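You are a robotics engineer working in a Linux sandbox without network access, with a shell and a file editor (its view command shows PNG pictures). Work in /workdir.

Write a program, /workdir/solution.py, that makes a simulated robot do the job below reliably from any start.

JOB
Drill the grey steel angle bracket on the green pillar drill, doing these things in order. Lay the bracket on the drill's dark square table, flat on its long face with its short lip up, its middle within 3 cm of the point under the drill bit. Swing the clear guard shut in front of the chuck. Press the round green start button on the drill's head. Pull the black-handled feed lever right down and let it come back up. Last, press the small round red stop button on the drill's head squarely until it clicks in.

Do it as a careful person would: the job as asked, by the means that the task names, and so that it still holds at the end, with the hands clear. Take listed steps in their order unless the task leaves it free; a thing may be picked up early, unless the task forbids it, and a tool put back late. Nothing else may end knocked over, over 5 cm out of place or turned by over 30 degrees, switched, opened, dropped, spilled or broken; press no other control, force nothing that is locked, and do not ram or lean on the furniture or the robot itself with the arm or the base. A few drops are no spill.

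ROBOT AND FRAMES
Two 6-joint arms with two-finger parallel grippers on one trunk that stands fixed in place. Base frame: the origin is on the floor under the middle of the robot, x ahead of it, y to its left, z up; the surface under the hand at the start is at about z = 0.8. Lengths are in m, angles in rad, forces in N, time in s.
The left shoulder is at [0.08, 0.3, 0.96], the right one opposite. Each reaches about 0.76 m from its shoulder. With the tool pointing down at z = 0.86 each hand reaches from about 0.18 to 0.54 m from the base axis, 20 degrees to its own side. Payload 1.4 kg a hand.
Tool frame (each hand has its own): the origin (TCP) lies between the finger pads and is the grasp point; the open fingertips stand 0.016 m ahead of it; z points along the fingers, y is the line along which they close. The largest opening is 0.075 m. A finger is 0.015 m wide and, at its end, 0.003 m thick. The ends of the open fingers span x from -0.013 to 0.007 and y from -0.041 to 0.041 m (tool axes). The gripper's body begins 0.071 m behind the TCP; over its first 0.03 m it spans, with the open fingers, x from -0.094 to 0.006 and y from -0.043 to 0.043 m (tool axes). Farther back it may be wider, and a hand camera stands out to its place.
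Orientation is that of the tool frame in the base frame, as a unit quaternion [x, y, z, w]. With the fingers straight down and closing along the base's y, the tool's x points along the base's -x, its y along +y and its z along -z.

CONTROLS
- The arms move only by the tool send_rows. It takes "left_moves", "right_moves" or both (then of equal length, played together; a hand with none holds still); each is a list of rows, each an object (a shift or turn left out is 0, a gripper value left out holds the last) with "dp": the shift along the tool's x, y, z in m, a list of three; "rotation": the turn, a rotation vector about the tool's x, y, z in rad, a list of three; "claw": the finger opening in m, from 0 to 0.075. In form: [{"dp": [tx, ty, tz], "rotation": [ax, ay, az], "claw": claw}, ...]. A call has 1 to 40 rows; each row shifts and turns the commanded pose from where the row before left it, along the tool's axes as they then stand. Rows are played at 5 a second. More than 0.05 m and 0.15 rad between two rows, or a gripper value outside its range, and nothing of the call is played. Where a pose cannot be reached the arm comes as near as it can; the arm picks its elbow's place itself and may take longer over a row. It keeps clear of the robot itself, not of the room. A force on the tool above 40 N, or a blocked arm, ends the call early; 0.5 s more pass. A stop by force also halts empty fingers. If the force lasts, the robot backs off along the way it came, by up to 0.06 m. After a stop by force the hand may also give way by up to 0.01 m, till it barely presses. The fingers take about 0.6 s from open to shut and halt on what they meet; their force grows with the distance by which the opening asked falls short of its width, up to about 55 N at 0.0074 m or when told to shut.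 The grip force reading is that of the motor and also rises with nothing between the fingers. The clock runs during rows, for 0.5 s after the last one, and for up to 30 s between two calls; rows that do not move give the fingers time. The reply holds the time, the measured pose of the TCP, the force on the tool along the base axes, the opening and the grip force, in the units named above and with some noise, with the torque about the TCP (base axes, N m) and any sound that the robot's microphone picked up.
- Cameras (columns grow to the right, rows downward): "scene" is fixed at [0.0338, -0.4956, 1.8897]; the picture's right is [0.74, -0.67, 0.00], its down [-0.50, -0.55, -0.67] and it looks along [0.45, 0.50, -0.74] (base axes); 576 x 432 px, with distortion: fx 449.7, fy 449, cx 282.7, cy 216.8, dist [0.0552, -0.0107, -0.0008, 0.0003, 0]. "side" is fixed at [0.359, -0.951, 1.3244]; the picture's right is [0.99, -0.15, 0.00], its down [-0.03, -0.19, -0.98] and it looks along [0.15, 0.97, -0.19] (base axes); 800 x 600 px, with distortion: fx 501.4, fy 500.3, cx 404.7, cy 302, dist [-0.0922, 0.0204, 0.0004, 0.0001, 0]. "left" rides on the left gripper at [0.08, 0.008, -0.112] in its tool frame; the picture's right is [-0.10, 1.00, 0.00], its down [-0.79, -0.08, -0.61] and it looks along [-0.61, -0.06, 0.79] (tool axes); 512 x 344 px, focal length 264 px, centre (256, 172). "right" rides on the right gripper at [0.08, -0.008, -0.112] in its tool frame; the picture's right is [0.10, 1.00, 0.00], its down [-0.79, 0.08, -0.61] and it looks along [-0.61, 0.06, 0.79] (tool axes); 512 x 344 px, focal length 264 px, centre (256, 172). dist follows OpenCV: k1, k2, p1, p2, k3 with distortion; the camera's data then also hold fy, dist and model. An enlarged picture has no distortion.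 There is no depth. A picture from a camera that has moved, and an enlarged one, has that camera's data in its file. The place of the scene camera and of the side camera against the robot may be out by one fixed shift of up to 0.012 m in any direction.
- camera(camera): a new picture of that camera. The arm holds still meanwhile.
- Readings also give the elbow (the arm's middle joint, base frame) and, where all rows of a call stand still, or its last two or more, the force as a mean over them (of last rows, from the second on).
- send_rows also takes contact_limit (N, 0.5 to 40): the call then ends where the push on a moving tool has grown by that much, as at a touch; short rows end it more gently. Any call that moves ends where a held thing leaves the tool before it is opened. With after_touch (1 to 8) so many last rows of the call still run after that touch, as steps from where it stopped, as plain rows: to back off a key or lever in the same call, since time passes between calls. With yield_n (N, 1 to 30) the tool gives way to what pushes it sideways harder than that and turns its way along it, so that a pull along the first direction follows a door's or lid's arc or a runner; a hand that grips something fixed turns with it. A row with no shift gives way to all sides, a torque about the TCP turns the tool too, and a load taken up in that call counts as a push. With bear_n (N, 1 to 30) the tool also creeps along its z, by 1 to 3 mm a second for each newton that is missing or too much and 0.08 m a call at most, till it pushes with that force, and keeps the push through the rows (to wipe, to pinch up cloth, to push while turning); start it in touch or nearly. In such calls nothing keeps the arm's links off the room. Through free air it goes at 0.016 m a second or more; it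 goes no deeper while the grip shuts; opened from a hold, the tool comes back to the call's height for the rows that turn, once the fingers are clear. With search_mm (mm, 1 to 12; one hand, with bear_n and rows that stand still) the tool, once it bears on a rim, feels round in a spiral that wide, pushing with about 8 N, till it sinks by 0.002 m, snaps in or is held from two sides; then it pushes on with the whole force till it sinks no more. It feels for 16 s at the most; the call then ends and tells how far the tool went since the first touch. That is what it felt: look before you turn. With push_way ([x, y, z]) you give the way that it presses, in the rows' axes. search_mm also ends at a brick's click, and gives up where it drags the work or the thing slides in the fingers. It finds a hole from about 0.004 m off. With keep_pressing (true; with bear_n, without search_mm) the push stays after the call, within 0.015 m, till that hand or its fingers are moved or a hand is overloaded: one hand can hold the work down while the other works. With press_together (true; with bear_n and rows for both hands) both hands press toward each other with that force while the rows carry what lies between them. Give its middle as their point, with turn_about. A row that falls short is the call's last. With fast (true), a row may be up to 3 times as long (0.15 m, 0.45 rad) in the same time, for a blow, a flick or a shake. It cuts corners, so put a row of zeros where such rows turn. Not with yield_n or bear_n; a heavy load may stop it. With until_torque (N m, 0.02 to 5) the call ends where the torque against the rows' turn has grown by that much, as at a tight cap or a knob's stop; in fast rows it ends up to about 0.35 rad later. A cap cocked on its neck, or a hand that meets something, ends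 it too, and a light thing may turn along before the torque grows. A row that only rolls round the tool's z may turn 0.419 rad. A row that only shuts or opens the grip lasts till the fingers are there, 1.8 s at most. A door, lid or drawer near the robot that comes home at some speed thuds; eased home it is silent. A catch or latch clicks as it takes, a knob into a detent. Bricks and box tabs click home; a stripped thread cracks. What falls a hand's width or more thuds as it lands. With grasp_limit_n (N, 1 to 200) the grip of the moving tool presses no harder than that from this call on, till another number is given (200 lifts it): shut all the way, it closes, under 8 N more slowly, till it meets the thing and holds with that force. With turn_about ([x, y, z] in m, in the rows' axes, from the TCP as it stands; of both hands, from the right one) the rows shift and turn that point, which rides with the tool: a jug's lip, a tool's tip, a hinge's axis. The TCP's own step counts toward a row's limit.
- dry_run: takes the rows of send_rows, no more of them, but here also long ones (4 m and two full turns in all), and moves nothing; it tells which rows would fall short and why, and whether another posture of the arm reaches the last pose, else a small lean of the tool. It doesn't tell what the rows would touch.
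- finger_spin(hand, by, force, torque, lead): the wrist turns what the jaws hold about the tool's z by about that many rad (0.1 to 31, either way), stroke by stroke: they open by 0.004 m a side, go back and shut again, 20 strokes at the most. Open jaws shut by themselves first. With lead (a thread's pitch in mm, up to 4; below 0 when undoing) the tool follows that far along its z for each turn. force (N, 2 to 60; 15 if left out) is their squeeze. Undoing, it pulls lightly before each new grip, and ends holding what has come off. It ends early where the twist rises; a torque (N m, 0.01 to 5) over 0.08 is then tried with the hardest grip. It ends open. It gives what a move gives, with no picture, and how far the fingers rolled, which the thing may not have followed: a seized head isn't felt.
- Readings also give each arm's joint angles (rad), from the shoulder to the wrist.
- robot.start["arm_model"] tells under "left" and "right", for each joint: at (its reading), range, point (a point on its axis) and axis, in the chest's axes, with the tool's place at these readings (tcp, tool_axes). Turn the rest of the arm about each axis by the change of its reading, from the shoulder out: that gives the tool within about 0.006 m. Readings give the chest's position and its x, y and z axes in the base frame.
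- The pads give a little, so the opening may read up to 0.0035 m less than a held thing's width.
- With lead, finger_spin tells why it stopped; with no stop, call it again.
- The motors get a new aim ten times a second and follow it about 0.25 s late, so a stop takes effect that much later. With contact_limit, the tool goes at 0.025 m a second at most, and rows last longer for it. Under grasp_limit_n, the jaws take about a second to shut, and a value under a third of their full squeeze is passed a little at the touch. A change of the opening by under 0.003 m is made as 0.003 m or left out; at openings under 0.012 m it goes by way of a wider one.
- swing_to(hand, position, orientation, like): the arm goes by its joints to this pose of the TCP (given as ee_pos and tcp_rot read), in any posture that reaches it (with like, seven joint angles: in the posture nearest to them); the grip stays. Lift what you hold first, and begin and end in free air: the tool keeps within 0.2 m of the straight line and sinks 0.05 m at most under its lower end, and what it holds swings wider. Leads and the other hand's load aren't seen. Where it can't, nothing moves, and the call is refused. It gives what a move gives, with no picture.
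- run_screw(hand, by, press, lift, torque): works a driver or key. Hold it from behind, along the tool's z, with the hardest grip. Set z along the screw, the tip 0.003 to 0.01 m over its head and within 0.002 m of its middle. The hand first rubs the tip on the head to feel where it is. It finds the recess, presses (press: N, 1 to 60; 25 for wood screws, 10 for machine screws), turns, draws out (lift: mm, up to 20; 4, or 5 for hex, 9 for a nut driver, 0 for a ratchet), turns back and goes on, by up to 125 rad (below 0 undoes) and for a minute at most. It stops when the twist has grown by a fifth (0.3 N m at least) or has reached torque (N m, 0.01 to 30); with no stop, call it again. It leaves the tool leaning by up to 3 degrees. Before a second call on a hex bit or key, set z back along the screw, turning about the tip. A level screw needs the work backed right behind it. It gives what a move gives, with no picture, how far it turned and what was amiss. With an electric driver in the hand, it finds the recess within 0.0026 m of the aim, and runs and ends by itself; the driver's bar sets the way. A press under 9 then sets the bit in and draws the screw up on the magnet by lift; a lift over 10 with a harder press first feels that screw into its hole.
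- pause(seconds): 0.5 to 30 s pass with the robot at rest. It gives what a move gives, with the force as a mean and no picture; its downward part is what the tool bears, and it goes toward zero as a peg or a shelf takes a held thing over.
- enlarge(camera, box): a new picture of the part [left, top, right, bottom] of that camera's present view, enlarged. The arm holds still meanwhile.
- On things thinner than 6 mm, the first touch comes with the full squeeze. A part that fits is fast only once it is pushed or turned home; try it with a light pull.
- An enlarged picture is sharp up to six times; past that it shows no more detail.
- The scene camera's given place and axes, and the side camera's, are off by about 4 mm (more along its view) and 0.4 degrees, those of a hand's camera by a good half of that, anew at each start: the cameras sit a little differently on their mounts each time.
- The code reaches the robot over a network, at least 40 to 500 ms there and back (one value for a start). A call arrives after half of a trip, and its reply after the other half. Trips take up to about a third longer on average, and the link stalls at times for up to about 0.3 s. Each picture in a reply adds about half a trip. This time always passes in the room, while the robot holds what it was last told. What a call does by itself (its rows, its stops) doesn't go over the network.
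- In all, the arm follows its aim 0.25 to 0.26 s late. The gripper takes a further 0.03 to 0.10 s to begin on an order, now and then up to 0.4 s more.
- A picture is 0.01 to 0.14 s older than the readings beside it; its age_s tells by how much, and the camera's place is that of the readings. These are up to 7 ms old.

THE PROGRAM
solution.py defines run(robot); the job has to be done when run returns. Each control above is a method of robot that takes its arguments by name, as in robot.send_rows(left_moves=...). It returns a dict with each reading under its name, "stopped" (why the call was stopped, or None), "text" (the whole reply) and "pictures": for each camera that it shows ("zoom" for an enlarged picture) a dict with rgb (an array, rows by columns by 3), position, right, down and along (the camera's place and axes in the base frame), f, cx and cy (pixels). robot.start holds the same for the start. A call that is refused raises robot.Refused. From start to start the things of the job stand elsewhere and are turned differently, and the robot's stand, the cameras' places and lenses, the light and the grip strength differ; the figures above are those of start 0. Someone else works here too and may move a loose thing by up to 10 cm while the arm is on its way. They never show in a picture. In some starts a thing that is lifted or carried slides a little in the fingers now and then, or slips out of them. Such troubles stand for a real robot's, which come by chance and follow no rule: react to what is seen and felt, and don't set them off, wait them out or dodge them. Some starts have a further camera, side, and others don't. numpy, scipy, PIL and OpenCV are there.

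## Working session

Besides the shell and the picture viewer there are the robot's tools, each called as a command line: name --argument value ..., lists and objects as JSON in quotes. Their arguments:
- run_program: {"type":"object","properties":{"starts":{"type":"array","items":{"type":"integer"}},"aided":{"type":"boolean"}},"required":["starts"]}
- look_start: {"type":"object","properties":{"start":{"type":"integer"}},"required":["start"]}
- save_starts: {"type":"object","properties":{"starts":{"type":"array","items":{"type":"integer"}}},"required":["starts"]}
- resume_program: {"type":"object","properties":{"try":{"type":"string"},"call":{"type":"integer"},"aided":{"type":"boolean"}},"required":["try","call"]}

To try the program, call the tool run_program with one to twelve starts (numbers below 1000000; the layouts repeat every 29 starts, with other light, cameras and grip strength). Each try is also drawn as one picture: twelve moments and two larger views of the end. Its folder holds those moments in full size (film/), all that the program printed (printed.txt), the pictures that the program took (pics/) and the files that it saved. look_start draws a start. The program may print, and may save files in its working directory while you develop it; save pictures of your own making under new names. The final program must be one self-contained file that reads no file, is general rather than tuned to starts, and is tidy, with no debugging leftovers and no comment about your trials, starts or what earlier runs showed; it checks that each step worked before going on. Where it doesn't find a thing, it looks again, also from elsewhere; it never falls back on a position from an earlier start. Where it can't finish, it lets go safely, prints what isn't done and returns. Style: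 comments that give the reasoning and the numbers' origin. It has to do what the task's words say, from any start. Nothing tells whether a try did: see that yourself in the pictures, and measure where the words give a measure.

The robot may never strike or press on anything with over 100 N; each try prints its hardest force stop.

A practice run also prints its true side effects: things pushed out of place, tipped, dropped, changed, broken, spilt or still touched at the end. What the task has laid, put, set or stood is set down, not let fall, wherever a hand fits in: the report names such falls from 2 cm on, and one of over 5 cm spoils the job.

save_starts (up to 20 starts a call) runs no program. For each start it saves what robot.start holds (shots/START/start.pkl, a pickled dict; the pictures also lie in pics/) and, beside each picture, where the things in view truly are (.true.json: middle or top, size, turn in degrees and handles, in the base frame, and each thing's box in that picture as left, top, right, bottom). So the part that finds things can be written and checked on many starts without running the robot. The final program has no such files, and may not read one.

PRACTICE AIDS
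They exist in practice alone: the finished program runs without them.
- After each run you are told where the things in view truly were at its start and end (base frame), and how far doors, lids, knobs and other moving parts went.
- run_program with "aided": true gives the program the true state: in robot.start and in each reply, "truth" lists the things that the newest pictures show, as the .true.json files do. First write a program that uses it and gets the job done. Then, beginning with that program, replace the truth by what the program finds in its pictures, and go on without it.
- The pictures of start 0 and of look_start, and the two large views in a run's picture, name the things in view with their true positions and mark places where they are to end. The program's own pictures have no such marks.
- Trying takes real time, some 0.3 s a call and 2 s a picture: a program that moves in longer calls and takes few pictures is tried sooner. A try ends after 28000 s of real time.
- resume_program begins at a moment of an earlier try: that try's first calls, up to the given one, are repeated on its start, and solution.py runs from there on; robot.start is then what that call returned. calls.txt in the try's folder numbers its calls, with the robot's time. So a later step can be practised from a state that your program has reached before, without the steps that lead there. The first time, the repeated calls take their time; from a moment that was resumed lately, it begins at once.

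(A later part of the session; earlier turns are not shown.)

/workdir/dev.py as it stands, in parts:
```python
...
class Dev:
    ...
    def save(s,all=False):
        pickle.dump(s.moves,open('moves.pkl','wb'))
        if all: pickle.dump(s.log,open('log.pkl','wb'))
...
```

```bash
cd /workdir && sed -n 1,470p parts/g_job.py
```

```text
# ---------------------------------------------------------------- the job

JAWS = .036             # opening round the 8 mm lip: 14 mm of play a side
TIP = np.array([.004, 0, .016])     # the foremost spot of the shut fingers, in the tool's frame

# Aiming 10 mm short of the bit leaves 15 mm to the fence and 20 mm to the task's limit.
# It also keeps the bit out of the flange's middle hole, in which it would snatch the bracket round.
GOALS = [flat(-.010, 0, 0, yaw) for yaw in (0, 180)]
# The hand's camera forbids fingers flatter than 50 degrees on the bench, and the drill's head
# forbids steeper ones under the bit. So the bracket is mostly set down at the table's front
# and taken anew, and where no arm reaches both it and the table, on the bench before that.
TABLE_STOPS = [flat(x, y, 0, yaw + half) for half in (0, 180) for yaw in (0, 20, -20, 40)
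               for y in (0, -.035) for x in (-.058, -.068)]
BENCH_STOPS = [flat(x, y, BENCH_Z, yaw) for x, y in ((-.10, -.27), (-.17, -.23), (-.19, -.14), (-.19, 0))
               for yaw in (0, 30, -30, 180)]


def surface_at(x, y):
    """The levels at which a bracket could lie with its middle there."""
    levels = [high[2] for low, high, _ in (TABLE, FOOT) if low[0] < x < high[0] and low[1] < y < high[1]]
    return levels or [BENCH_Z]


def on_table(pose):
    return pose[2, 3] > -.01


def could_lie(pose):
    """On the drill itself the bracket is not sought behind the fence, among the column's grey parts."""
    return pose[2, 3] < BENCH_Z + .02 or pose[0, 3] < .03


def grasp(bracket, end, pitch, short):
    """The tool's pose on the lip, from either end and that far short of its middle, the tips 2 mm above the flange."""
    axes = aim(end, pitch)
    return bracket @ frame((short if end else -short, LIP_Y, .010 - (axes @ (.007, 0, .017))[2]), axes)


def hover(pose):
    """Where the hand stands before and after it works at a pose: off the lip's end and a bit higher."""
    return shifted(backed(pose, .055), .015 * Z)


def touching(point, axes, tip=TIP):
    return frame(point - axes @ tip, axes)


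def hooked(bracket, axes):
    """The tool's pose with the shut fingers' lowest corner on the outer hole."""
    return touching(apply(bracket, OUTER_HOLE), axes, np.multiply(FINGER[2], (1, -np.sign(axes[2, 1]), 1)))


def pushed(start, spot, way):
    """The bracket's poses, 1 cm of the fingertip's way apart, as it is pushed at a spot (in its own axes)."""
    # Its middle stays 3 cm or more from the table's edges and 5 cm from the bench's, and it is not sent
    # away from the robot where the reach is nearly at an end. If it lies beyond that, it must not get worse.
    if on_table(start):
        blocks, low, high = [FENCE[:2]], (-.07, -.06), (0, .06)
    else:
        blocks, low, high = [FOOT[:2], *CLAMPS], (BENCH_FRONT + .05, -.45), (.03, .33)
    low, high = np.minimum(low, start[:2, 3] - .001), np.maximum(high, start[:2, 3] + .001)
    rim = [(x, y, 0) for x in (-.025, -.012, 0, .012, .025) for y in np.linspace(-.045, .045, 7)]

    def gap(pose):
        return box_distances(apply(pose, rim)[:, :2], np.array(blocks)[:, :, :2]).min()

    # Behind a far face the finger bears on the edge with about the bracket's own weight,
    # which draws the middle of the friction halfway to it.
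    middle = (BRACKET_BALANCE + spot) / 2 if start[0, :3] @ way < -.5 else BRACKET_BALANCE
    lever = (spot - middle) * (1, 1, 0)
    spin = np.cross(lever, way) / FRICTION_RADIUS ** 2
    twist = np.r_[spin, way] * .005 / length(way + np.cross(spin, lever))
    step = frame(middle) @ nudge(twist) @ frame(-middle)
    poses, least = [start], min(gap(start), 0) - 1e-4
    while len(poses) <= 14:
        pose = poses[-1] @ step
        if gap(pose) < least:
            # Against a block it is shoved aside, unless it runs into it head on.
            out = max((X, -X, Y, -Y), key=lambda out: gap(shifted(pose, .005 * out)))
            pose = shifted(pose, (least - gap(pose)) * out)
            if out @ pose[:3, :3] @ way < -.5:
                break
        if (pose[:2, 3] < low).any() or (pose[:2, 3] > high).any():
            break
        poses.append(pose)
    return poses[::2]


def astray(pose):
    """How far a bracket is from the good places on its level, counting a wrong turn as up to 5 cm."""
    away = min(length((pose - stop)[:2, 3]) for stop in (TABLE_STOPS if on_table(pose) else BENCH_STOPS))
    return away + .05 * abs(np.sin(np.radians(yaw_of(pose) - 15)))


def looks_like_steel(view, pose, share=.8):
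    """Whether a bracket's flange at this pose in the camera's axes is grey, and brighter than the ground round it.

    In log red the steel stands out from the bench by 0.9 and from the drill's table by 0.5. Where the
    light glances off the table, part of that is nearly as bright, so the ground's darker quarter counts.
    """
    flange, ground = (view.colours(spots[view.shows(spots)])
                      for spots in (apply(pose, FLANGE_SPOTS), apply(pose, GROUND_SPOTS)))
    return (len(flange) > 6 and len(ground) > 1 and is_grey(flange).mean() > share
            and np.median(flange[:, 0]) - np.percentile(ground[:, 0], 25) > .25)


class Job:
    def __init__(self, robot):
        self.robot = robot
        self.belief = Belief(robot.start)
        self.arms = {hand: Arm(self, hand) for hand in HANDS}
        self.fixed_cameras = [camera for camera in ("scene", "side") if camera in robot.start["pictures"]]
        self.guard = 90             # degrees open; until it has been seen, the hands allow for an open guard
        self.bracket_known = False
        self.gauged = set()         # hands whose camera has seen the drill
        self.missed_at = None       # where the bracket was last looked for in vain
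        self.known_holds = {}
        self.pressed = False        # whether the button pressed last was the green one
        self.started = False        # whether the green one was pressed at all

    def obstacles(self, but=None):
        """Boxes round everything near the drill but the thing that is to be touched."""
        things = {"guard": guard_boxes(self.guard), "lever": LEVER_BOXES, "buttons": BUTTON_BOXES}
        if self.bracket_known and not self.belief.holder:
            things["bracket"] = [box_round(apply(self.belief.bracket(), BRACKET_CORNERS), 0)]
        return np.array(FIXTURES + [box for name in things if name != but for box in things[name]])

    def use(self, hand):
        for other in HANDS:
            if other != hand:
                self.arms[other].rest()
        return self.arms[hand]

    # -- looking

    def attempt(self, view, shape, where, least, prepare=None, loose=False):
        """Fit a shape on a copy of the belief; give the share of edges found and the copy, if that is enough."""
        trial = copy.deepcopy(self.belief)
        if prepare:
            prepare(trial)
        share = trial.fit(view, shape, where, loose)
        return (share, trial) if share >= least else (0, None)

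    def adopt(self, *attempts):
        _, trial = max(attempts, key=lambda item: item[0], default=(0, None))
        self.belief = trial or self.belief
        return trial is not None

    def hand_view(self, hand):
        view = View(hand, self.robot.camera(camera=hand)["pictures"][hand])
        self.belief.note(hand, view.pose @ inverse(self.belief.mounts[hand]))
        for body in gripper_bodies(self.arms[hand].width):
            view.block(apply(inverse(self.belief.eye(view)) @ self.belief.tool(hand), body))
        return view

    def fixed_view(self, camera, point, radius):
        """An enlarged picture round a point, or None where the camera doesn't cover it."""
        whole = View(camera, self.robot.start["pictures"][camera])
        point = apply(inverse(self.belief.eye(whole)), point)
        half = radius * whole.focal / point[2] * np.array([4 / 3, 1])
        size = np.array(whole.free.shape[::-1])
        if not whole.shows(point) or (2 * half >= size).any():
            return None
        corner = np.clip(whole.pixels(point) - half, 0, size - 2 * half)
        box = np.r_[corner, corner + 2 * half].astype(int).tolist()
        return View(camera, self.robot.enlarge(camera=camera, box=box)["pictures"]["zoom"])

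    def gauge(self, view):
        """Correct the camera's pose by the drill. Chance finds a third of its edges, a true fit over half."""
        return self.adopt(self.attempt(view, DRILL, lambda belief: np.eye(4), .5))

    def viewpoint(self, arm, point, distances, pitches, wanted=.03):
        """The first of the easiest poses from which a point shows just ahead of the fingertips, or None."""
        balls, boxes = gripper_balls(arm.width), self.obstacles()
        best = 0, None
        for distance, pitch, swing in itertools.product(distances, pitches, (.5, 0, 1)):
            axes = aim(swing * arm.heading(point), pitch)
            # The fingers leave free what lies within 30 degrees of the tool's axis, seen from the camera.
            eye = point - distance * axes @ about(Y, -20) @ Z
            pose = frame(eye - axes @ self.belief.mounts[arm.hand][:3, 3], axes)
            if not DRILL.hides(point[None], eye)[0]:
                best = max(best, (arm.ease([pose], balls, boxes, wanted), pose), key=lambda item: item[0])
            if best[0] == 1:
                break
        return best[1]

    def look(self, hand, point, distances, pitches, wanted=.03):
        """Bring a hand's camera to bear on a point. Give the picture, or None where the arm can't."""
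        pose = self.viewpoint(self.arms[hand], np.array(point), distances, pitches, wanted)
        if pose is None:
            return None
        self.use(hand).travel(pose)
        view = self.hand_view(hand)
        if self.gauge(view):
            self.gauged.add(hand)
        return view

    def calibrate(self, hand):
        """Before an arm first works near anything, it looks at the drill's table from a safe way off."""
        for point in ((-.08, 0, .002), (-.10, .06, .002), (-.10, -.06, .002)):
            if hand not in self.gauged:
                self.look(hand, point, (.36, .42, .31), (35, 45, 25, 55), wanted=.07)
        if hand not in self.gauged:
            raise Trouble("the %s hand's camera does not make out the drill" % hand)

    def find_drill(self):
        start = self.robot.start
        for hand, arm in self.arms.items():
            view = View(hand, start["pictures"][hand])
            self.adopt(self.attempt(view, fingers(arm.width), lambda belief: belief.tool(hand), .7))
        places = [flat(x, y, 0, yaw) for x in np.arange(-.2, .21, .1) for y in np.arange(-.4, .41, .1)
                  for yaw in range(-30, 31, 6)]

        def search(view):
            return self.adopt(*(self.attempt(view, DRILL, lambda belief: np.eye(4), .62, lambda b: b.put_drill(pose))
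                                for pose in self.belief.scan(view, DRILL, places, .048, .008)[:5]))

        found = any(search(View(camera, start["pictures"][camera])) for camera in self.fixed_cameras)
        for arm in self.arms.values():
            # Straight up first: what stands on the bench round the hands is not known.
            arm.move(shifted(arm.pose, .12 * Z), step=.028)
            arm.rest()
        if not found and not any(search(View(camera, self.robot.camera(camera=camera)["pictures"][camera]))
                                 for camera in self.fixed_cameras):
            raise Trouble("the drill is not to be seen")

    def bracket_attempt(self, view, pose):
        def prepare(belief):
            belief.put_bracket(pose, .008)
            if view.camera in HANDS:
                # The bracket tells better than the drill's edges how far the hand is from it.
                belief.loosen(Belief.SHIFT[view.camera], [.002] * 3)

        share, trial = self.attempt(view, BRACKET, Belief.bracket, .72, prepare, loose=True)
        if trial and could_lie(trial.bracket()) and looks_like_steel(view, inverse(trial.eye(view)) @ trial.bracket()):
            return share, trial
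        return 0, None

    def spot_bracket(self, view):
        """Find the bracket in a picture: where it is thought to be, else wherever something grey shows."""
        def both_ways(pose):
            # Turned end for end it still fits up to 0.9 of its outline, so the two have to compete.
            return [self.bracket_attempt(view, pose @ flat(0, 0, 0, yaw)) for yaw in (0, 180)]

        if view is None:
            return False
        attempts = both_ways(self.lying()) if self.bracket_known else []
        best = max((share for share, _ in attempts), default=0)
        if best < .88:
            eye = self.belief.eye(view)
            spots = np.array([(x, y, z + .008) for x in np.arange(BENCH_FRONT, .25, .03)
                              for y in np.arange(-.47, .3, .03) for z in surface_at(x, y)])
            seen = apply(inverse(eye), spots)
            spots = spots[view.shows(seen) & is_grey(view.colours(seen)) & ~DRILL.hides(spots, eye[:3, 3])]
            if best:
                # A middling fit may be that of a bracket a little way off.
                spots = spots[length(spots - self.lying()[:3, 3]) < .07]
            places = [flat(x, y, z - .008, yaw) for x, y, z in spots for yaw in range(0, 360, 12)]
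            poses = self.belief.scan(view, BRACKET, list(filter(could_lie, places)), .016, .004)
            for pose in [pose for pose in poses[:200] if looks_like_steel(view, inverse(eye) @ pose, .6)][:5]:
                attempts += both_ways(pose)
        found = self.adopt(*attempts)
        self.bracket_known |= found
        return found

    def lying(self):
        """The bracket's pose, taken as flat on the nearest level."""
        pose = self.belief.bracket()
        level = min((BENCH_Z, FOOT[1][2], 0), key=lambda z: abs(z - pose[2, 3]))
        return flat(*pose[:2, 3], level, yaw_of(pose))

    def find_bracket(self):
        """Look where the bracket was last, then with the fixed cameras, then from over each part of the bench."""
        def by_hand(spot):
            point = np.add(spot, .01 * Z)
            aside = {hand: abs(arm.heading(point)) > 50 for hand, arm in self.arms.items()}
            for hand in sorted(HANDS, key=lambda hand: (hand not in self.gauged, aside[hand])):
                self.calibrate(hand)
                view = self.look(hand, point, (.36, .3, .44), (30, 20, 42, 52), wanted=.05)
                if view:
                    return self.spot_bracket(view)
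            return False

        def by_fixed(camera):
            self.finish()
            view = self.fixed_view(camera, (0, -.15, -.06), .33)
            # From so far off other grey things may fit, so its word does not outweigh a miss from near by.
            return view and self.gauge(view) and self.spot_bracket(view) and not self.missed_here()

        spots = [(-.06, -.25, BENCH_Z), (-.19, -.25, BENCH_Z), (-.18, -.05, BENCH_Z), (-.05, 0, 0),
                 (.08, -.3, BENCH_Z), (-.15, -.38, BENCH_Z), (-.15, .2, BENCH_Z)]
        if not (self.bracket_known and by_hand(self.lying()[:3, 3])
                or any(by_fixed(camera) for camera in self.fixed_cameras) or any(by_hand(spot) for spot in spots)):
            self.bracket_known = False
            raise Trouble("the bracket is not to be seen lying flat")

    def look_closely(self, hand):
        """A last look from just over the bracket. False if the plan has to be made anew."""
        if hand not in self.gauged:
            # The arm's true reach is only known from now on; it may differ by 2 cm.
            self.calibrate(hand)
            return False
        before = self.lying()
        view = self.look(hand, before[:3, 3] + .02 * Z, (.21, .25, .3), (45, 35, 52, 25, 60), wanted=.025)
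        if not self.spot_bracket(view):
            self.missed()
        return self.moved(before) < .02

    def moved(self, before):
        return length(apply(before, BRACKET_CORNERS) - apply(self.lying(), BRACKET_CORNERS)).max()

    def check_place(self, hand):
        """With the fingers just off the bracket, make sure that no one has moved it meanwhile."""
        if not self.adopt(self.attempt(self.hand_view(hand), BRACKET, Belief.bracket, .72)):
            self.missed()

    def missed_here(self):
        return self.missed_at is not None and self.moved(self.missed_at) < .012

    def missed(self):
        """Have the bracket sought anew, unless that has just found it here again: then it merely shows badly."""
        if not self.missed_here():
            self.missed_at = self.lying()
            raise Trouble("the bracket seems to have been moved")

    # -- the bracket

    def holds(self, bracket):
        """The ease of each way (hand, end, pitch, short) in which the lip of a bracket lying there can be held."""
        key = bracket.round(4).tobytes()
        if key not in self.known_holds:
            balls, boxes = gripper_balls(JAWS), self.obstacles(but="bracket")
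            ways = self.known_holds[key] = {}
            # Under the open guard only the lip's near end can be reached. Held there the bracket may droop,
            # which does no harm just above the table; still, that is the last choice.
            manners = [(pitch, 0) for pitch in (46, 50, 38, 25, 10, 58, 66, 74, 82)]
            manners += [(pitch, short) for short in (.015, .029) for pitch in (66, 74, 82) if on_table(bracket)]
            for hand, end, (pitch, short) in itertools.product(HANDS, (0, 180), manners):
                pose = grasp(bracket, end, pitch, short)
                ease = self.arms[hand].ease([pose, hover(pose), shifted(pose, .012 * Z)], balls, boxes)
                if ease > .25:
                    ways[hand, end, pitch, short] = .25 - short if short else ease
        return self.known_holds[key]

    def best_carry(self, start, stops, legs):
        """The easiest (ease, way, target) that begins a passage to a goal by way of stops, in that many legs."""
        best = 0, None, None
        here = self.holds(start)
        for target in stops[legs - 1] if here else ():
            there = self.holds(target)
            ease, way = max(((min(here[way], there[way]), way) for way in here if way in there),
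                            key=lambda item: item[0], default=(0, None))
            if ease > best[0] and legs > 1:
                ease = min(ease, max(self.best_carry(target, stops, fewer)[0] for fewer in range(1, legs)))
            if ease > best[0]:
                best = ease, way, target
            if best[0] == 1:
                break
        return best

    def plan_carry(self, start):
        """The next carry toward the goal. Each further leg has to be paid for with more ease."""
        stops = [GOALS, TABLE_STOPS, BENCH_STOPS]
        best = 0, None, None
        for legs in (1, 2) if on_table(start) else (1, 2, 3):
            ease, way, target = self.best_carry(start, stops, legs)
            if ease > best[0]:
                best = ease, way, target
            if best[0] > .5:
                break
        return best

    def push_poses(self, spot, normal, slide, least):
        """A hand and its poses that push the bracket through a slide with over the least ease, or None.

        Pressing on top and dragging would only skid, so the tip goes down beside a face. Behind a
        far face, the slanting finger bears on its upper edge, which holds as well.
        """
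        balls, boxes = gripper_balls(0), self.obstacles(but="bracket")
        balls[:, 2] = np.minimum(balls[:, 2], .007)     # the very tip is to touch the bench
        # The tip comes down 9 mm off the face, and its middle stays 4 mm off it.
        path = [apply(slide[0], spot - .009 * normal)] + [apply(pose, spot - .004 * normal) for pose in slide[1:]]
        if on_table(slide[0]) and not all(0 in surface_at(x, y) for x, y, _ in path):
            return None
        lip = np.array([BRACKET.boxes[1][:2]])
        for pitch, roll, hand in itertools.product((44, 36, 50, 56, 61), (0, 45, -45, 90, -90), HANDS):
            arm = self.arms[hand]
            axes = aim(arm.heading(path[0]), pitch, roll)
            ends = [touching(point + .002 * Z, axes) for point in (path[0], path[-1], path[0] + .02 * Z)]
            if arm.ease(ends, balls, boxes, wanted=.004) > least:
                off_lip = box_distances(apply(inverse(slide[0]) @ ends[0], balls[:, :3]), lip) - balls[:, 3]
                if off_lip.min() > .003:
                    return hand, [touching(point + .002 * Z, axes) for point in path]
        return None

    def plan_drag(self, start, least):
        """A slide, a hand and its axes that draw the bracket along by its outer hole, or None.

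        The hole is 3 cm nearer than the far face. With the tool rolled by 70 degrees the fingertip dips
        into it with a steep side foremost, which holds across the arm and 30 degrees toward the robot.
        """
        balls, boxes = gripper_balls(0), self.obstacles(but="bracket")
        for (hand, arm), side in itertools.product(self.arms.items(), (-1, 1)):
            heading = arm.heading(apply(start, OUTER_HOLE))
            axes, way = aim(heading, 63, 70 * side), about(Z, heading + 120 * side - yaw_of(start)) @ X
            slide = pushed(start, BRACKET_BALANCE, way)
            poses = [hooked(pose, axes) for pose in slide]
            # The free end has to lead, or the lip would swing round against the fingers.
            if (way[1] < -.5 and len(slide) > 3 and astray(slide[-1]) < astray(start)
                    and arm.ease(poses, balls, boxes, wanted=.004) > least):
                return slide, hand, axes
        return None

    def plan_slide(self, start):
        """How to slide a bracket that is hard to pick up: the method, the slide, the hand and its manner.

        That is the first of a short series of pushes after which it is easy (best-first search), or else a drag.
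        """
        def pushes_from(pose, done, least):
            for push in PUSH_SPOTS:
                slide = pushed(pose, *push)
                if len(slide) > 2 and self.push_poses(*push, slide[:3], least):
                    # One more push has to gain 2 cm to be worth while.
                    yield from ((astray(slide[count - 1]) + .02 * len(done), done, push, slide[:count])
                                for count in range(3, len(slide) + 1))

        nearest = astray(start), None
        # With a nearly straight elbow the readings of a tip that bears on the bench are poor, so such pushes come last.
        for least in (1, .5, 0):
            waiting, seen = list(pushes_from(start, [], .99 * least)), set()
            while waiting and len(seen) < 40:
                waiting.sort(key=lambda item: -item[0])
                _, done, push, slide = waiting.pop()
                cell = (*np.round(slide[-1][:2, 3] / .012), round(yaw_of(slide[-1]) / 10))
                plan = cell not in seen and self.push_poses(*push, slide, .99 * least)
                if plan:
                    seen.add(cell)
                    series = done + [(slide, *plan)]
                    # A push falls short by a centimetre at times, so the bracket has to be easy to take there too.
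                    if all(self.plan_carry(pose)[0] > .5 for pose in slide[-2:]):
                        return (self.push, *series[0])
                    nearest = min(nearest, (astray(slide[-1]), series[0]), key=lambda item: item[0])
                    waiting += pushes_from(slide[-1], series, .99 * least)
            plan = self.plan_drag(start, .99 * least)
            if plan:
                return (self.drag, *plan)
        if nearest[1] is None:
            raise Trouble("the bracket lies where no hand can take or slide it")
        return (self.push, *nearest[1])

    def drag(self, slide, hand, axes):
        way = (slide[-1] - slide[0])[:3, 3]
        ahead = way / length(way)

        def over_hole(height):
            # 2 mm before its middle: a tip that lands early is drawn into the hole, one that lands late is not.
            return shifted(hooked(self.belief.bracket(), axes), height * Z - .002 * ahead)

        arm = self.use(hand)
        arm.travel(hover(over_hole(.02)))
        self.check_place(hand)
        arm.grip(0)
        # The hole forgives 2 mm and the stretched arm is up to 4 mm off its readings, so it is led in by sight.
        for height in (.012, .002, .002, .002):
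            arm.creep(over_hole(height), within=max(height / 4, .0012))
            self.belief.loosen(Belief.SHIFT[hand], [.004] * 3)
            self.check_place(hand)
            if arm.miss(over_hole(.001)) < .002:
                break
```

```bash
cd /workdir && python3 -c "
from PIL import Image
d='runs/067_start51036/pics/'
n=['074_right.png','077_right.png','101_right.png','104_zoom.png','106_right.png','111_right.png']
W=Image.new('RGB',(1536,860))
for i,f in enumerate(n):
    im=Image.open(d+f).convert('RGB'); im.thumbnail((512,430)); W.paste(im,((i%3)*512,(i//3)*430))
W.save('/tmp/m.png')"
```

```text
(no output)
```

View /tmp/m.png

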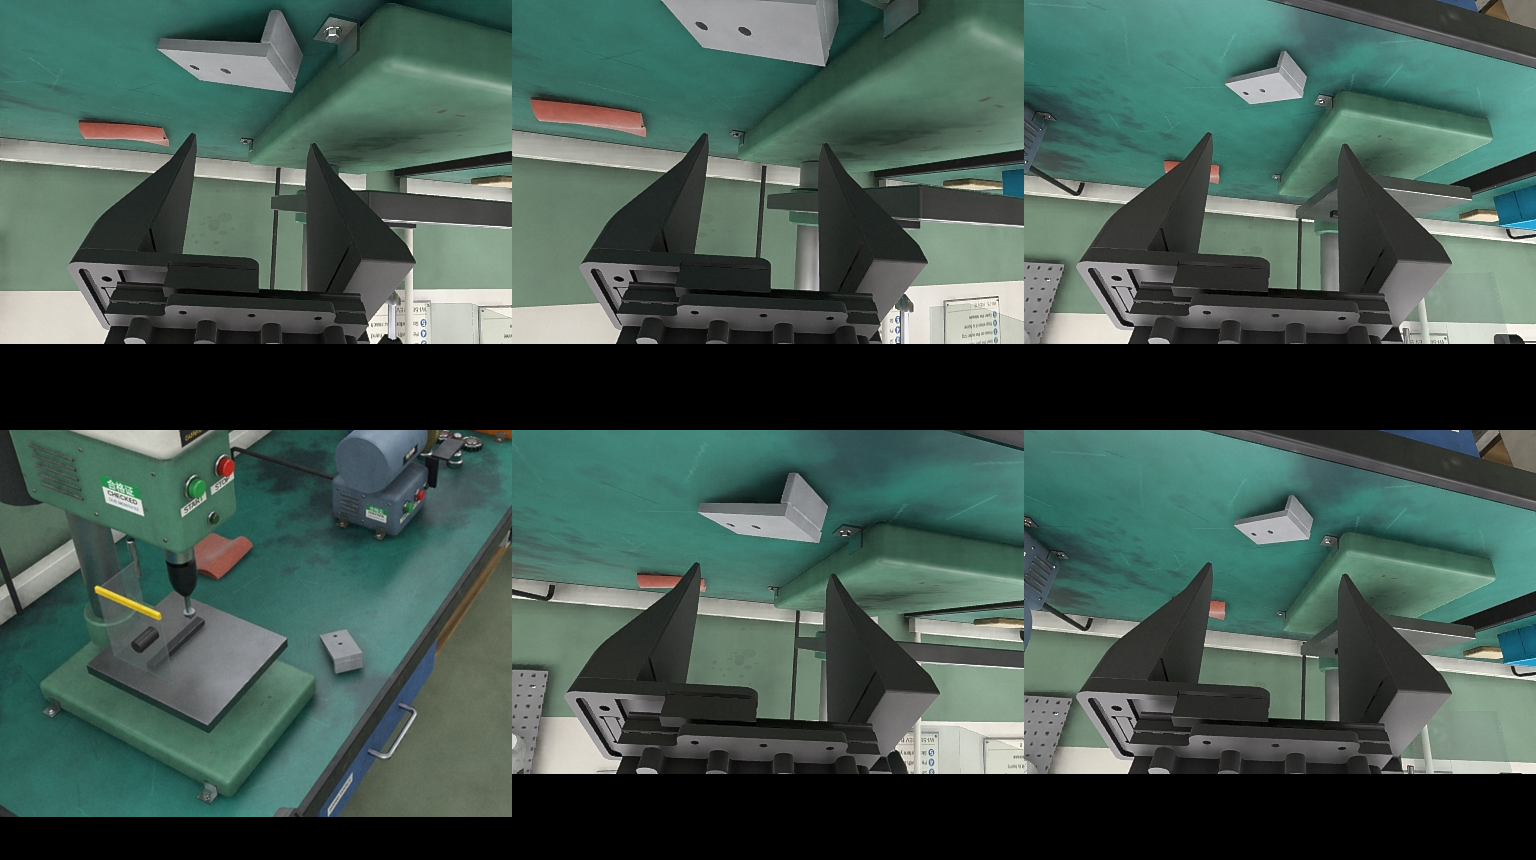

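```bash
cd /workdir && ls runs | wc -l; for d in runs/*; do n=$(grep -c "left the tool" $d/printed.txt 2>/dev/null); if [ "${n:-0}" -gt 0 ]; then echo "$d slips=$n $(grep -h -E 'Giving up|Done|done' $d/printed.txt | head -1 | cut -c1-90)"; fi; done; echo; ls runs | awk -F_ '$1>=55' | wc -l
```

```text
206
runs/008_start13 slips=1 
runs/008_start8 slips=1 
runs/011_start6 slips=2 
runs/015_start1 slips=1 Giving up: the lever did not come right down
runs/024_start94 slips=1 
runs/036_start138 slips=1 
runs/037_start139 slips=1 
runs/040_start181 slips=1 
runs/044_start2910 slips=1 
runs/052_start727985 slips=1 
runs/059_start51015 slips=1 
runs/059_start51018 slips=2 Giving up: the lamp shows that the drill has not started
runs/066_start51029 slips=1 
runs/066_start51033 slips=1 
runs/067_start51036 slips=1 Giving up: the bracket seems to have been moved
runs/067_start51039 slips=3 
runs/067_start51042 slips=1 

58
```

```bash
cd /workdir && sed -n 470,852p parts/g_job.py
```

```text
                break
        # The tip sinks in by 2 mm. 3 N keep it there, and 2 N are about what the bracket slides at.
        first = over_hole(-.002)
        arm.move(first, force=-3 * Z)
        for share in np.linspace(.05, 1, len(slide)):
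            arm.move(shifted(first, share * way), step=.006, force=2 * ahead - 3 * Z)
        self.belief.put_bracket(slide[-1], .008)
        arm.trim = np.zeros(6)
        arm.move(frame(arm.pose[:3, 3], axes))
        arm.move(shifted(arm.pose, .04 * Z), step=.015)
        arm.grip(.075)

    def push(self, slide, hand, poses):
        arm = self.use(hand)
        arm.travel(hover(shifted(poses[0], .02 * Z)))
        self.check_place(hand)
        poses = [shifted(pose, (self.lying() - slide[0])[:3, 3]) for pose in poses]
        arm.grip(0)
        arm.creep(shifted(poses[0], .035 * Z), within=.004)
        arm.creep(shifted(poses[0], .014 * Z), within=.003)
        # 3.5 N keeps the tip down at the 8 mm face. Where it leads the way it would dig in like a chisel,
        # so there it only gets the 1 N with which the joints' friction holds an arm up as it reaches out.
        way = (poses[-1] - poses[0])[:2, 3]
        arm.trim, force = np.zeros(6), -Z * (1 if way @ poses[0][:2, 2] > .2 * length(way) else 3.5)
        # The bracket slides at 2 or 3 N. The arm gives 1 mm to 0.12 N, so what it falls short is made up by force.
        for pose in poses + poses[-1:]:
            arm.move(pose, step=.012, force=force)
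            force = np.clip(force + 120 * (pose - arm.pose)[:3, 3] * (1, 1, 0), -5, 5)
        self.belief.put_bracket(slide[-1], .008)
        # First a little way back, so as not to lift the bracket's edge.
        clear = shifted(frame(arm.pose[:3, 3], poses[-1][:3, :3]), .3 * (poses[-2] - poses[-1])[:3, 3])
        arm.move(clear, step=.015)
        arm.move(shifted(clear, .04 * Z), step=.015)
        arm.grip(.075)

    def check_grip(self, arm):
        """See how the bracket sits in the fingers now, and where the hand is under its weight."""
        view = self.hand_view(arm.hand)
        self.belief.loosen(Belief.BRACKET, [.06, .02, .06, .003, .001, .003])
        self.adopt(self.attempt(view, BRACKET, Belief.bracket, .65))
        flange = BRACKET_CORNERS[BRACKET_CORNERS[:, 2] < .01]
        view.block(apply(inverse(self.belief.eye(view)) @ self.belief.bracket(), flange))
        view.maps.clear()
        self.gauge(view)

    def setting_pose(self, arm, target, planned):
        """The tool's pose that lays the bracket on a target, levelled as far as the arm can."""
        held = inverse(arm.pose) @ self.belief.bracket()
        balls, boxes = gripper_balls(JAWS), self.obstacles(but="bracket")
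        for share in (1, .5, 0):
            axes = blend(planned, target @ inverse(held), share)[:3, :3]
            bracket = frame(axes=axes) @ held
            lowest = apply(bracket, BRACKET_CORNERS)[:, 2].min()
            pose = frame(target[:3, 3] - (*bracket[:2, 3], lowest), axes)
            if arm.ease([pose], balls, boxes) > 0:
                break
        return pose

    def holding(self, arm):
        """The 8 mm lip reads 4.5 to 8 mm, as the pads give."""
        return .004 < arm.width < .012

    def carry(self, way, target):
        arm = self.use(way[0])
        arm.travel(hover(grasp(self.lying(), *way[1:])))
        self.check_place(arm.hand)
        start = self.lying()
        taking, planned = grasp(start, *way[1:]), grasp(target, *way[1:])
        arm.grip(JAWS)
        arm.creep(taking)
        arm.grip(0)
        if not self.holding(arm):
            raise Trouble("the fingers missed the lip")
        # The closing fingers centre the lip.
        self.belief.put_bracket(shifted(start, start[:3, 1] * ((arm.pose - taking)[:3, 3] @ start[:3, 1])), .003)
        self.belief.take_bracket(arm.hand)
        arm.creep(shifted(taking, .012 * Z), within=.005)
        if not on_table(start):
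            arm.move(hover(taking), step=.015)
            arm.travel(shifted(hover(planned), .01 * Z))
            self.check_grip(arm)
        setting = self.setting_pose(arm, target, planned)
        arm.creep(shifted(setting, .012 * Z), within=.003)
        if not self.holding(arm):
            raise Trouble("the bracket slipped out")
        self.set_down(arm, setting)

    def set_down(self, arm, pose):
        """Lower the bracket and let the surface take its weight before the fingers open."""
        # If it has slid down in the fingers it touches down early, by no more than the lip's 22 mm.
        arm.creep(shifted(pose, .001 * Z), within=.003, slack=.022)
        arm.move(shifted(pose, -.003 * Z), share=.3)
        arm.trim = np.zeros(6)
        arm.move(frame(arm.pose[:3, 3], pose[:3, :3]), share=0)
        arm.grip(JAWS)
        self.belief.put_bracket(self.lying(), .005)
        arm.move(hover(arm.pose), step=.012)

    def recover(self):
        """After a mishap: lay down what is still held, open the fingers and draw the hands up."""
        for arm in self.arms.values():
            if arm.loaded and self.holding(arm):
                self.lay_aside(arm)
            elif not arm.resting:
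                if arm.loaded:
                    x, y, z = self.belief.bracket()[:3, 3]
                    level = max([level for level in surface_at(x, y) if level < z + .01], default=BENCH_Z)
                    self.belief.put_bracket(flat(x, y, level, yaw_of(self.belief.bracket())), .01)
                arm.grip(np.clip(arm.width + .01, JAWS, .075))
                arm.trim = np.zeros(6)
                arm.move(hover(arm.pose), step=.012)
            arm.confirm_command()

    def lay_aside(self, arm):
        """Set a held bracket down on the surface under it, or else on a free stretch of bench."""
        now = self.belief.bracket()
        x, y, z = now[:3, 3]
        below = [flat(x, y, level, yaw_of(now)) for level in surface_at(x, y) if -.01 < z - level < .07]
        target = (below or BENCH_STOPS)[0]
        pose = self.setting_pose(arm, target, shifted(arm.pose, (target - now)[:3, 3]))
        if not below:
            arm.travel(hover(pose))
        self.set_down(arm, pose)

    def lay_bracket(self):
        """Look, make one carry or slide, and look again, until the bracket is seen under the bit."""
        def under_bit():
            # Seen to 3 mm or so, a bracket within 2 cm is safely within the task's 3 cm.
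            return on_table(self.lying()) and length(self.lying()[:2, 3]) < .02

        self.find_bracket()
        for _ in range(12):
            if under_bit():
                return
            self.known_holds = {}
            start = self.lying()
            ease, way, target = self.plan_carry(start)
            if way and (ease > .5 or start[2, 3] > BENCH_Z):
                if self.look_closely(way[0]):
                    self.carry(way, target)
                    if under_bit():
                        self.find_bracket()
            else:
                method, slide, hand, manner = self.plan_slide(start)
                if self.look_closely(hand):
                    method(slide, hand, manner)
                    self.find_bracket()
                    if self.moved(start) < .006:
                        raise Trouble("the bracket did not slide")
        raise Trouble("the bracket could not be brought under the bit")

    # -- guard, buttons, lever

    def easiest(self, choices, poses_for, opening, but):
        """Of choices (hand, manner), the first that is easy, or else the easiest, for all the poses of a step."""
        balls, boxes = gripper_balls(opening), self.obstacles(but)
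        ease, hand, manner = max(((min(self.arms[hand].ease(poses_for(manner), balls, boxes), .6), hand, manner)
                                  for hand, manner in choices), key=lambda item: item[0])
        if ease <= 0:
            raise Trouble("no hand reaches the " + but)
        return hand, manner

    def see_guard(self, hand):
        """Measure the guard's angle by the yellow strip along its clear pane. Give whether the strip was seen."""
        def yellow(view, opened, z):
            strip = [on_guard(.07, along, z, opened) for along in np.linspace(.004, .102, 20)]
            points = apply(inverse(self.belief.eye(view)), strip)
            return view.colours(points) @ (.5, .5, -1) * view.shows(points)

        def score(view, opened):
            # Yellow signs hang behind the drill, so only what is yellower than above and below it counts.
            below, on, above = (yellow(view, opened, z) for z in (.198, .21, .222))
            return np.clip(on - np.maximum(below, above), 0, .6).mean()

        self.arms[hand].grip(.075)
        angles = np.arange(0, 101, 2)
        # From in line with the pane only the strip's end shows, so the next looks are from either side of that.
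        for aside in (.05, -.01, .11):
            view = self.look(hand, (-.05, aside, .17), (.3, .35, .26), (70, 60, 80), wanted=.04)
            scores = [score(view, opened) for opened in angles] if view else [0]
            if max(scores) > .15:
                self.guard = angles[np.argmax(scores)]
                return True
        return False

    def shut_guard(self):
        def pushing(manner, opened, off=0):
            # Low on the pane, under its knob and 2 cm from its free edge. The hand turns with the pane:
            # fingers that pointed at the hinge would wedge it.
            swing, pitch = manner
            return touching(on_guard(.073 + off, .085, .122, opened), aim(-25 - swing * max(opened, 0) / 90, pitch))

        choices = [(hand, (swing, pitch)) for hand in HANDS[::-1] for swing in (35, 25) for pitch in (80, 86, 76)]
        hand, manner = self.easiest(choices, lambda m: [pushing(m, a) for a in (90, 45, 0, -6)], 0, "guard")
        self.calibrate(hand)
        arm = self.use(hand)
        if not self.see_guard(hand):
            raise Trouble("the guard is not to be seen")
        arm.grip(0)
        arm.travel(pushing(manner, self.guard, .04))
        arm.creep(pushing(manner, self.guard, .01), within=.004)
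        arm.heard = ""
        # The catch clicks as it takes; past the shut angle each step adds some 5 N.
        for opened in [*np.arange(self.guard, 12, -13), 8, 4, 1, -2, -5, -8]:
            if "click" in arm.heard:
                break
            arm.move(pushing(manner, opened), step=.012)
            if arm.miss(pushing(manner, opened)) > .025:
                raise Trouble("the guard does not give way")
        self.guard = 0
        arm.move(backed(pushing(manner, 0, .03), .02))
        seen = self.see_guard(hand)
        if (self.guard > 10 and seen) or ("click" not in arm.heard and (self.guard > 2 or not seen)):
            raise Trouble("the guard has not latched")

    def patch(self, view, point):
        """The colour of a 6 mm square on the head's front, or None where the picture doesn't show it."""
        square = [(0, y, z) for y in (-.003, 0, .003) for z in (-.003, 0, .003)]
        spots = apply(inverse(self.belief.eye(view)), point + square)
        return np.median(view.colours(spots), axis=0) if view.shows(spots).mean() > .6 else None

    def see_panel(self, hand):
        """Look at the head. Give the green button's place, the red one's, and whether the lamp is lit."""
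        self.calibrate(hand)
        self.arms[hand].grip(.075)
        beside_lamp = LAMP + (.007, .022, 0)
        for aside in (0, -.03, .03):
            view = self.look(hand, (-.079, aside, .31), (.24, .28, .32), (85, 75, 92), wanted=.04)
            colours = [view and self.patch(view, point) for point in (*BUTTONS, LAMP, beside_lamp)]
            if all(colour is not None for colour in colours):
                # A step of 0.5 in log colour is a factor of 1.6, far more than shading makes on one face.
                greener = (colours[0] - colours[1]) @ (-1, 1, 0)
                if abs(greener) > .5:
                    # The lamp is darker than the paint beside it by 0.2 or more, and lit it is brighter by over 0.3.
                    return (*BUTTONS[::1 if greener > 0 else -1], (colours[2] - colours[3]).mean() > .05)
        raise Trouble("the drill's buttons are not to be made out")

    def switch(self, on):
        """Press the green or the red button, with shut fingers along its axis, unless the lamp shows it done."""
        def poses_for(axes):
            return [touching(button + depth * X, axes) for button in BUTTONS for depth in (-.04, .004)]

        choices = [(hand, aim(yaw, pitch, roll)) for yaw, pitch in ((0, 89), (5, 87), (-5, 87), (10, 85), (-10, 85))
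                   for roll in (0, 90, -90) for hand in HANDS]
        hand, axes = self.easiest(choices, poses_for, 0, "buttons")
        green, red, lit = self.see_panel(hand)
        if lit == on and self.pressed == on:
            return
        arm, face = self.use(hand), touching(green if on else red, axes)
        arm.grip(0)
        arm.travel(shifted(face, -.035 * X))
        self.gauge(self.hand_view(hand))
        arm.creep(shifted(face, -.006 * X), within=.0012)
        arm.heard = ""
        self.pressed, self.started = on, self.started or on
        # The button goes in by 4 mm. Aiming at a force rather than deeper keeps the tip from skidding.
        # It clicks a little before it is right in, which takes 5 N against the joints' friction.
        for force in (3, 5, 9, 14):
            arm.move(shifted(face, .004 * X), step=.004, force=force * X)
            if "click" in arm.heard and force >= 5:
                break
        arm.move(shifted(face, -.002 * X))
        arm.move(shifted(face, -.04 * X), step=.015)
        if self.see_panel(hand)[2] != on:
            raise Trouble("the lamp shows that the drill has not " + ("started" if on else "stopped"))

    def see_lever(self, hand):
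        """Look at the lever. Give whether its black handle shows at rest, darker than what is beside it."""
        view = self.look(hand, on_lever(.12) + .02 * Y, (.32, .28, .36, .24), (90, 100, 80, 110), wanted=.04)
        if view is None:
            return False
        handle = np.array([on_lever(radius) for radius in np.linspace(.115, .18, 9)])
        on, beside = (apply(inverse(self.belief.eye(view)), handle - aside * Y) for aside in (0, .028))
        darker = (view.colours(beside) - view.colours(on)).mean(1)[view.shows(on) & view.shows(beside)]
        return len(darker) > 1 and np.median(darker) > .4

    def pull_lever(self):
        def holding(pitches, pulled):
            # At a yaw of 10 degrees the pads lie flat on the outward leaning handle all the way.
            # The wrist goes along with the lever's turn as far as it can; for the rest the handle turns in the pads.
            # It is held near its end: farther in, the fingertips would catch on the belt cover.
            return frame(on_lever(.177, pulled), aim(10, np.interp(pulled, (0, LEVER_ON_WORK), pitches)))

        def lead(pulled, force, squeeze):
            """Aim at an angle with a pull along the arc. Give the angle reached, or None if the handle got away."""
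            way = on_lever(1, pulled + 1) - on_lever(1, pulled)
            try:
                arm.tug(holding(pitches, pulled), force * way / length(way), squeeze)
            except Trouble as trouble:
                # A soft arm that merely sticks may count as blocked; it can go on from where it is.
                if "blocked" not in str(trouble):
                    return None
            x, _, z = arm.pose[:3, 3] - LEVER_HUB
            return LEVER_REST - np.degrees(np.arctan2(z, -x)) if in_hand() else None

        def in_hand():
            return .024 < arm.width < .035      # the handle reads about 30 mm

        choices = [(hand, (top, bottom)) for hand in HANDS for bottom in (112, 104) for top in (92, 100, 108, 116)]
        hand, pitches = self.easiest(choices, lambda p: [holding(p, a) for a in range(0, 91, 30)], .055, "lever")
        self.calibrate(hand)
        arm = self.use(hand)
        arm.grip(.075)
        self.see_lever(hand)
        arm.travel(backed(holding(pitches, 0), .075))
        self.gauge(self.hand_view(hand))
        arm.grip(.055)
        arm.creep(holding(pitches, 0))
        arm.grip(0, limit=14)
        arm.trim = np.zeros(6)
        # Each step aims 5 degrees ahead, and what it falls short adds to the pull. The lever is right down
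        # when it gives no more under a growing pull, near the angle at which the bit meets the flange.
        pulled, force, stalled = 0, 2, 0
        while stalled < 3 and in_hand() and force < 18 and pulled < LEVER_STOP:
            # The pads hold 0.75 of the squeeze. More squeeze than is needed keeps the handle from turning
            # in them, which stops mattering at the bottom.
            reached = lead(pulled + 5, force, 45 if pulled + 5 > LEVER_ON_WORK else max(14, 3 * force))
            if reached is None:
                break
            force += .35 * (pulled + 5 - reached)
            stalled = stalled + 1 if reached > LEVER_ON_WORK - 3 and reached - pulled < 1.5 else 0
            pulled = reached
        # Let the spring lift the lever, with the hand going along so that it doesn't fly up. The fingers
        # open 12 degrees short of the top, where they are still well clear of the belt cover.
        for back in np.linspace(pulled, min(pulled, 12 + max(pulled - LEVER_ON_WORK, 0)), 10)[1:]:
            if in_hand():
                lead(back, back / 60, 26)
        arm.grip(.06)
        arm.move(backed(arm.pose, .08), step=.015)
        arm.confirm_command()
        arm.grip(.075)
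        if stalled < 2 and pulled < LEVER_STOP:
            raise Trouble("the lever did not come right down")
        if not self.see_lever(hand):
            raise Trouble("the lever is not seen to be up again")

    def repeat(self, step, tries):
        """Do a step. After a mishap, recover and begin it anew; the recovery may need several tries as well."""
        for failed in range(tries):
            try:
                if failed:
                    self.recover()
                return step()
            except Trouble as trouble:
                if failed == tries - 1:
                    raise
                print("Trying again:", trouble)

    def finish(self):
        for arm in self.arms.values():
            arm.rest()

    def leave_safe(self):
        """When the job can't be finished: let go, stop the drill if it was started, and draw back."""
        steps = [("let go", self.recover)]
        steps += [("stop the drill", lambda: self.switch(False))] if self.started else []
        for name, step in steps + [("take the hands away", self.finish)]:
            try:
                self.repeat(step, 3)
            except (Trouble, self.robot.Refused) as trouble:
                print("Could not %s: %s" % (name, trouble))


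def run(robot):
    job = Job(robot)
    # The bracket gets the most tries: it may be moved by someone or slip, and takes several carries.
    steps = [("find the drill", job.find_drill, 1),
             ("lay the bracket under the bit", job.lay_bracket, 9),
             ("shut the guard", job.shut_guard, 4),
             ("make sure that the bracket is still under the bit", job.lay_bracket, 9),
             ("start the drill", lambda: job.switch(True), 4),
             ("pull the feed lever", job.pull_lever, 4),
             ("stop the drill", lambda: job.switch(False), 4),
             ("take the hands away", job.finish, 3)]
    for done, (_, step, tries) in enumerate(steps):
        try:
            job.repeat(step, tries)
        except (Trouble, robot.Refused) as trouble:
            print("Giving up:", trouble)
            print("Not done:", "; ".join(name for name, *_ in steps[done:]))
            job.leave_safe()
            return
    print("The bracket is drilled and the drill is stopped.")
```

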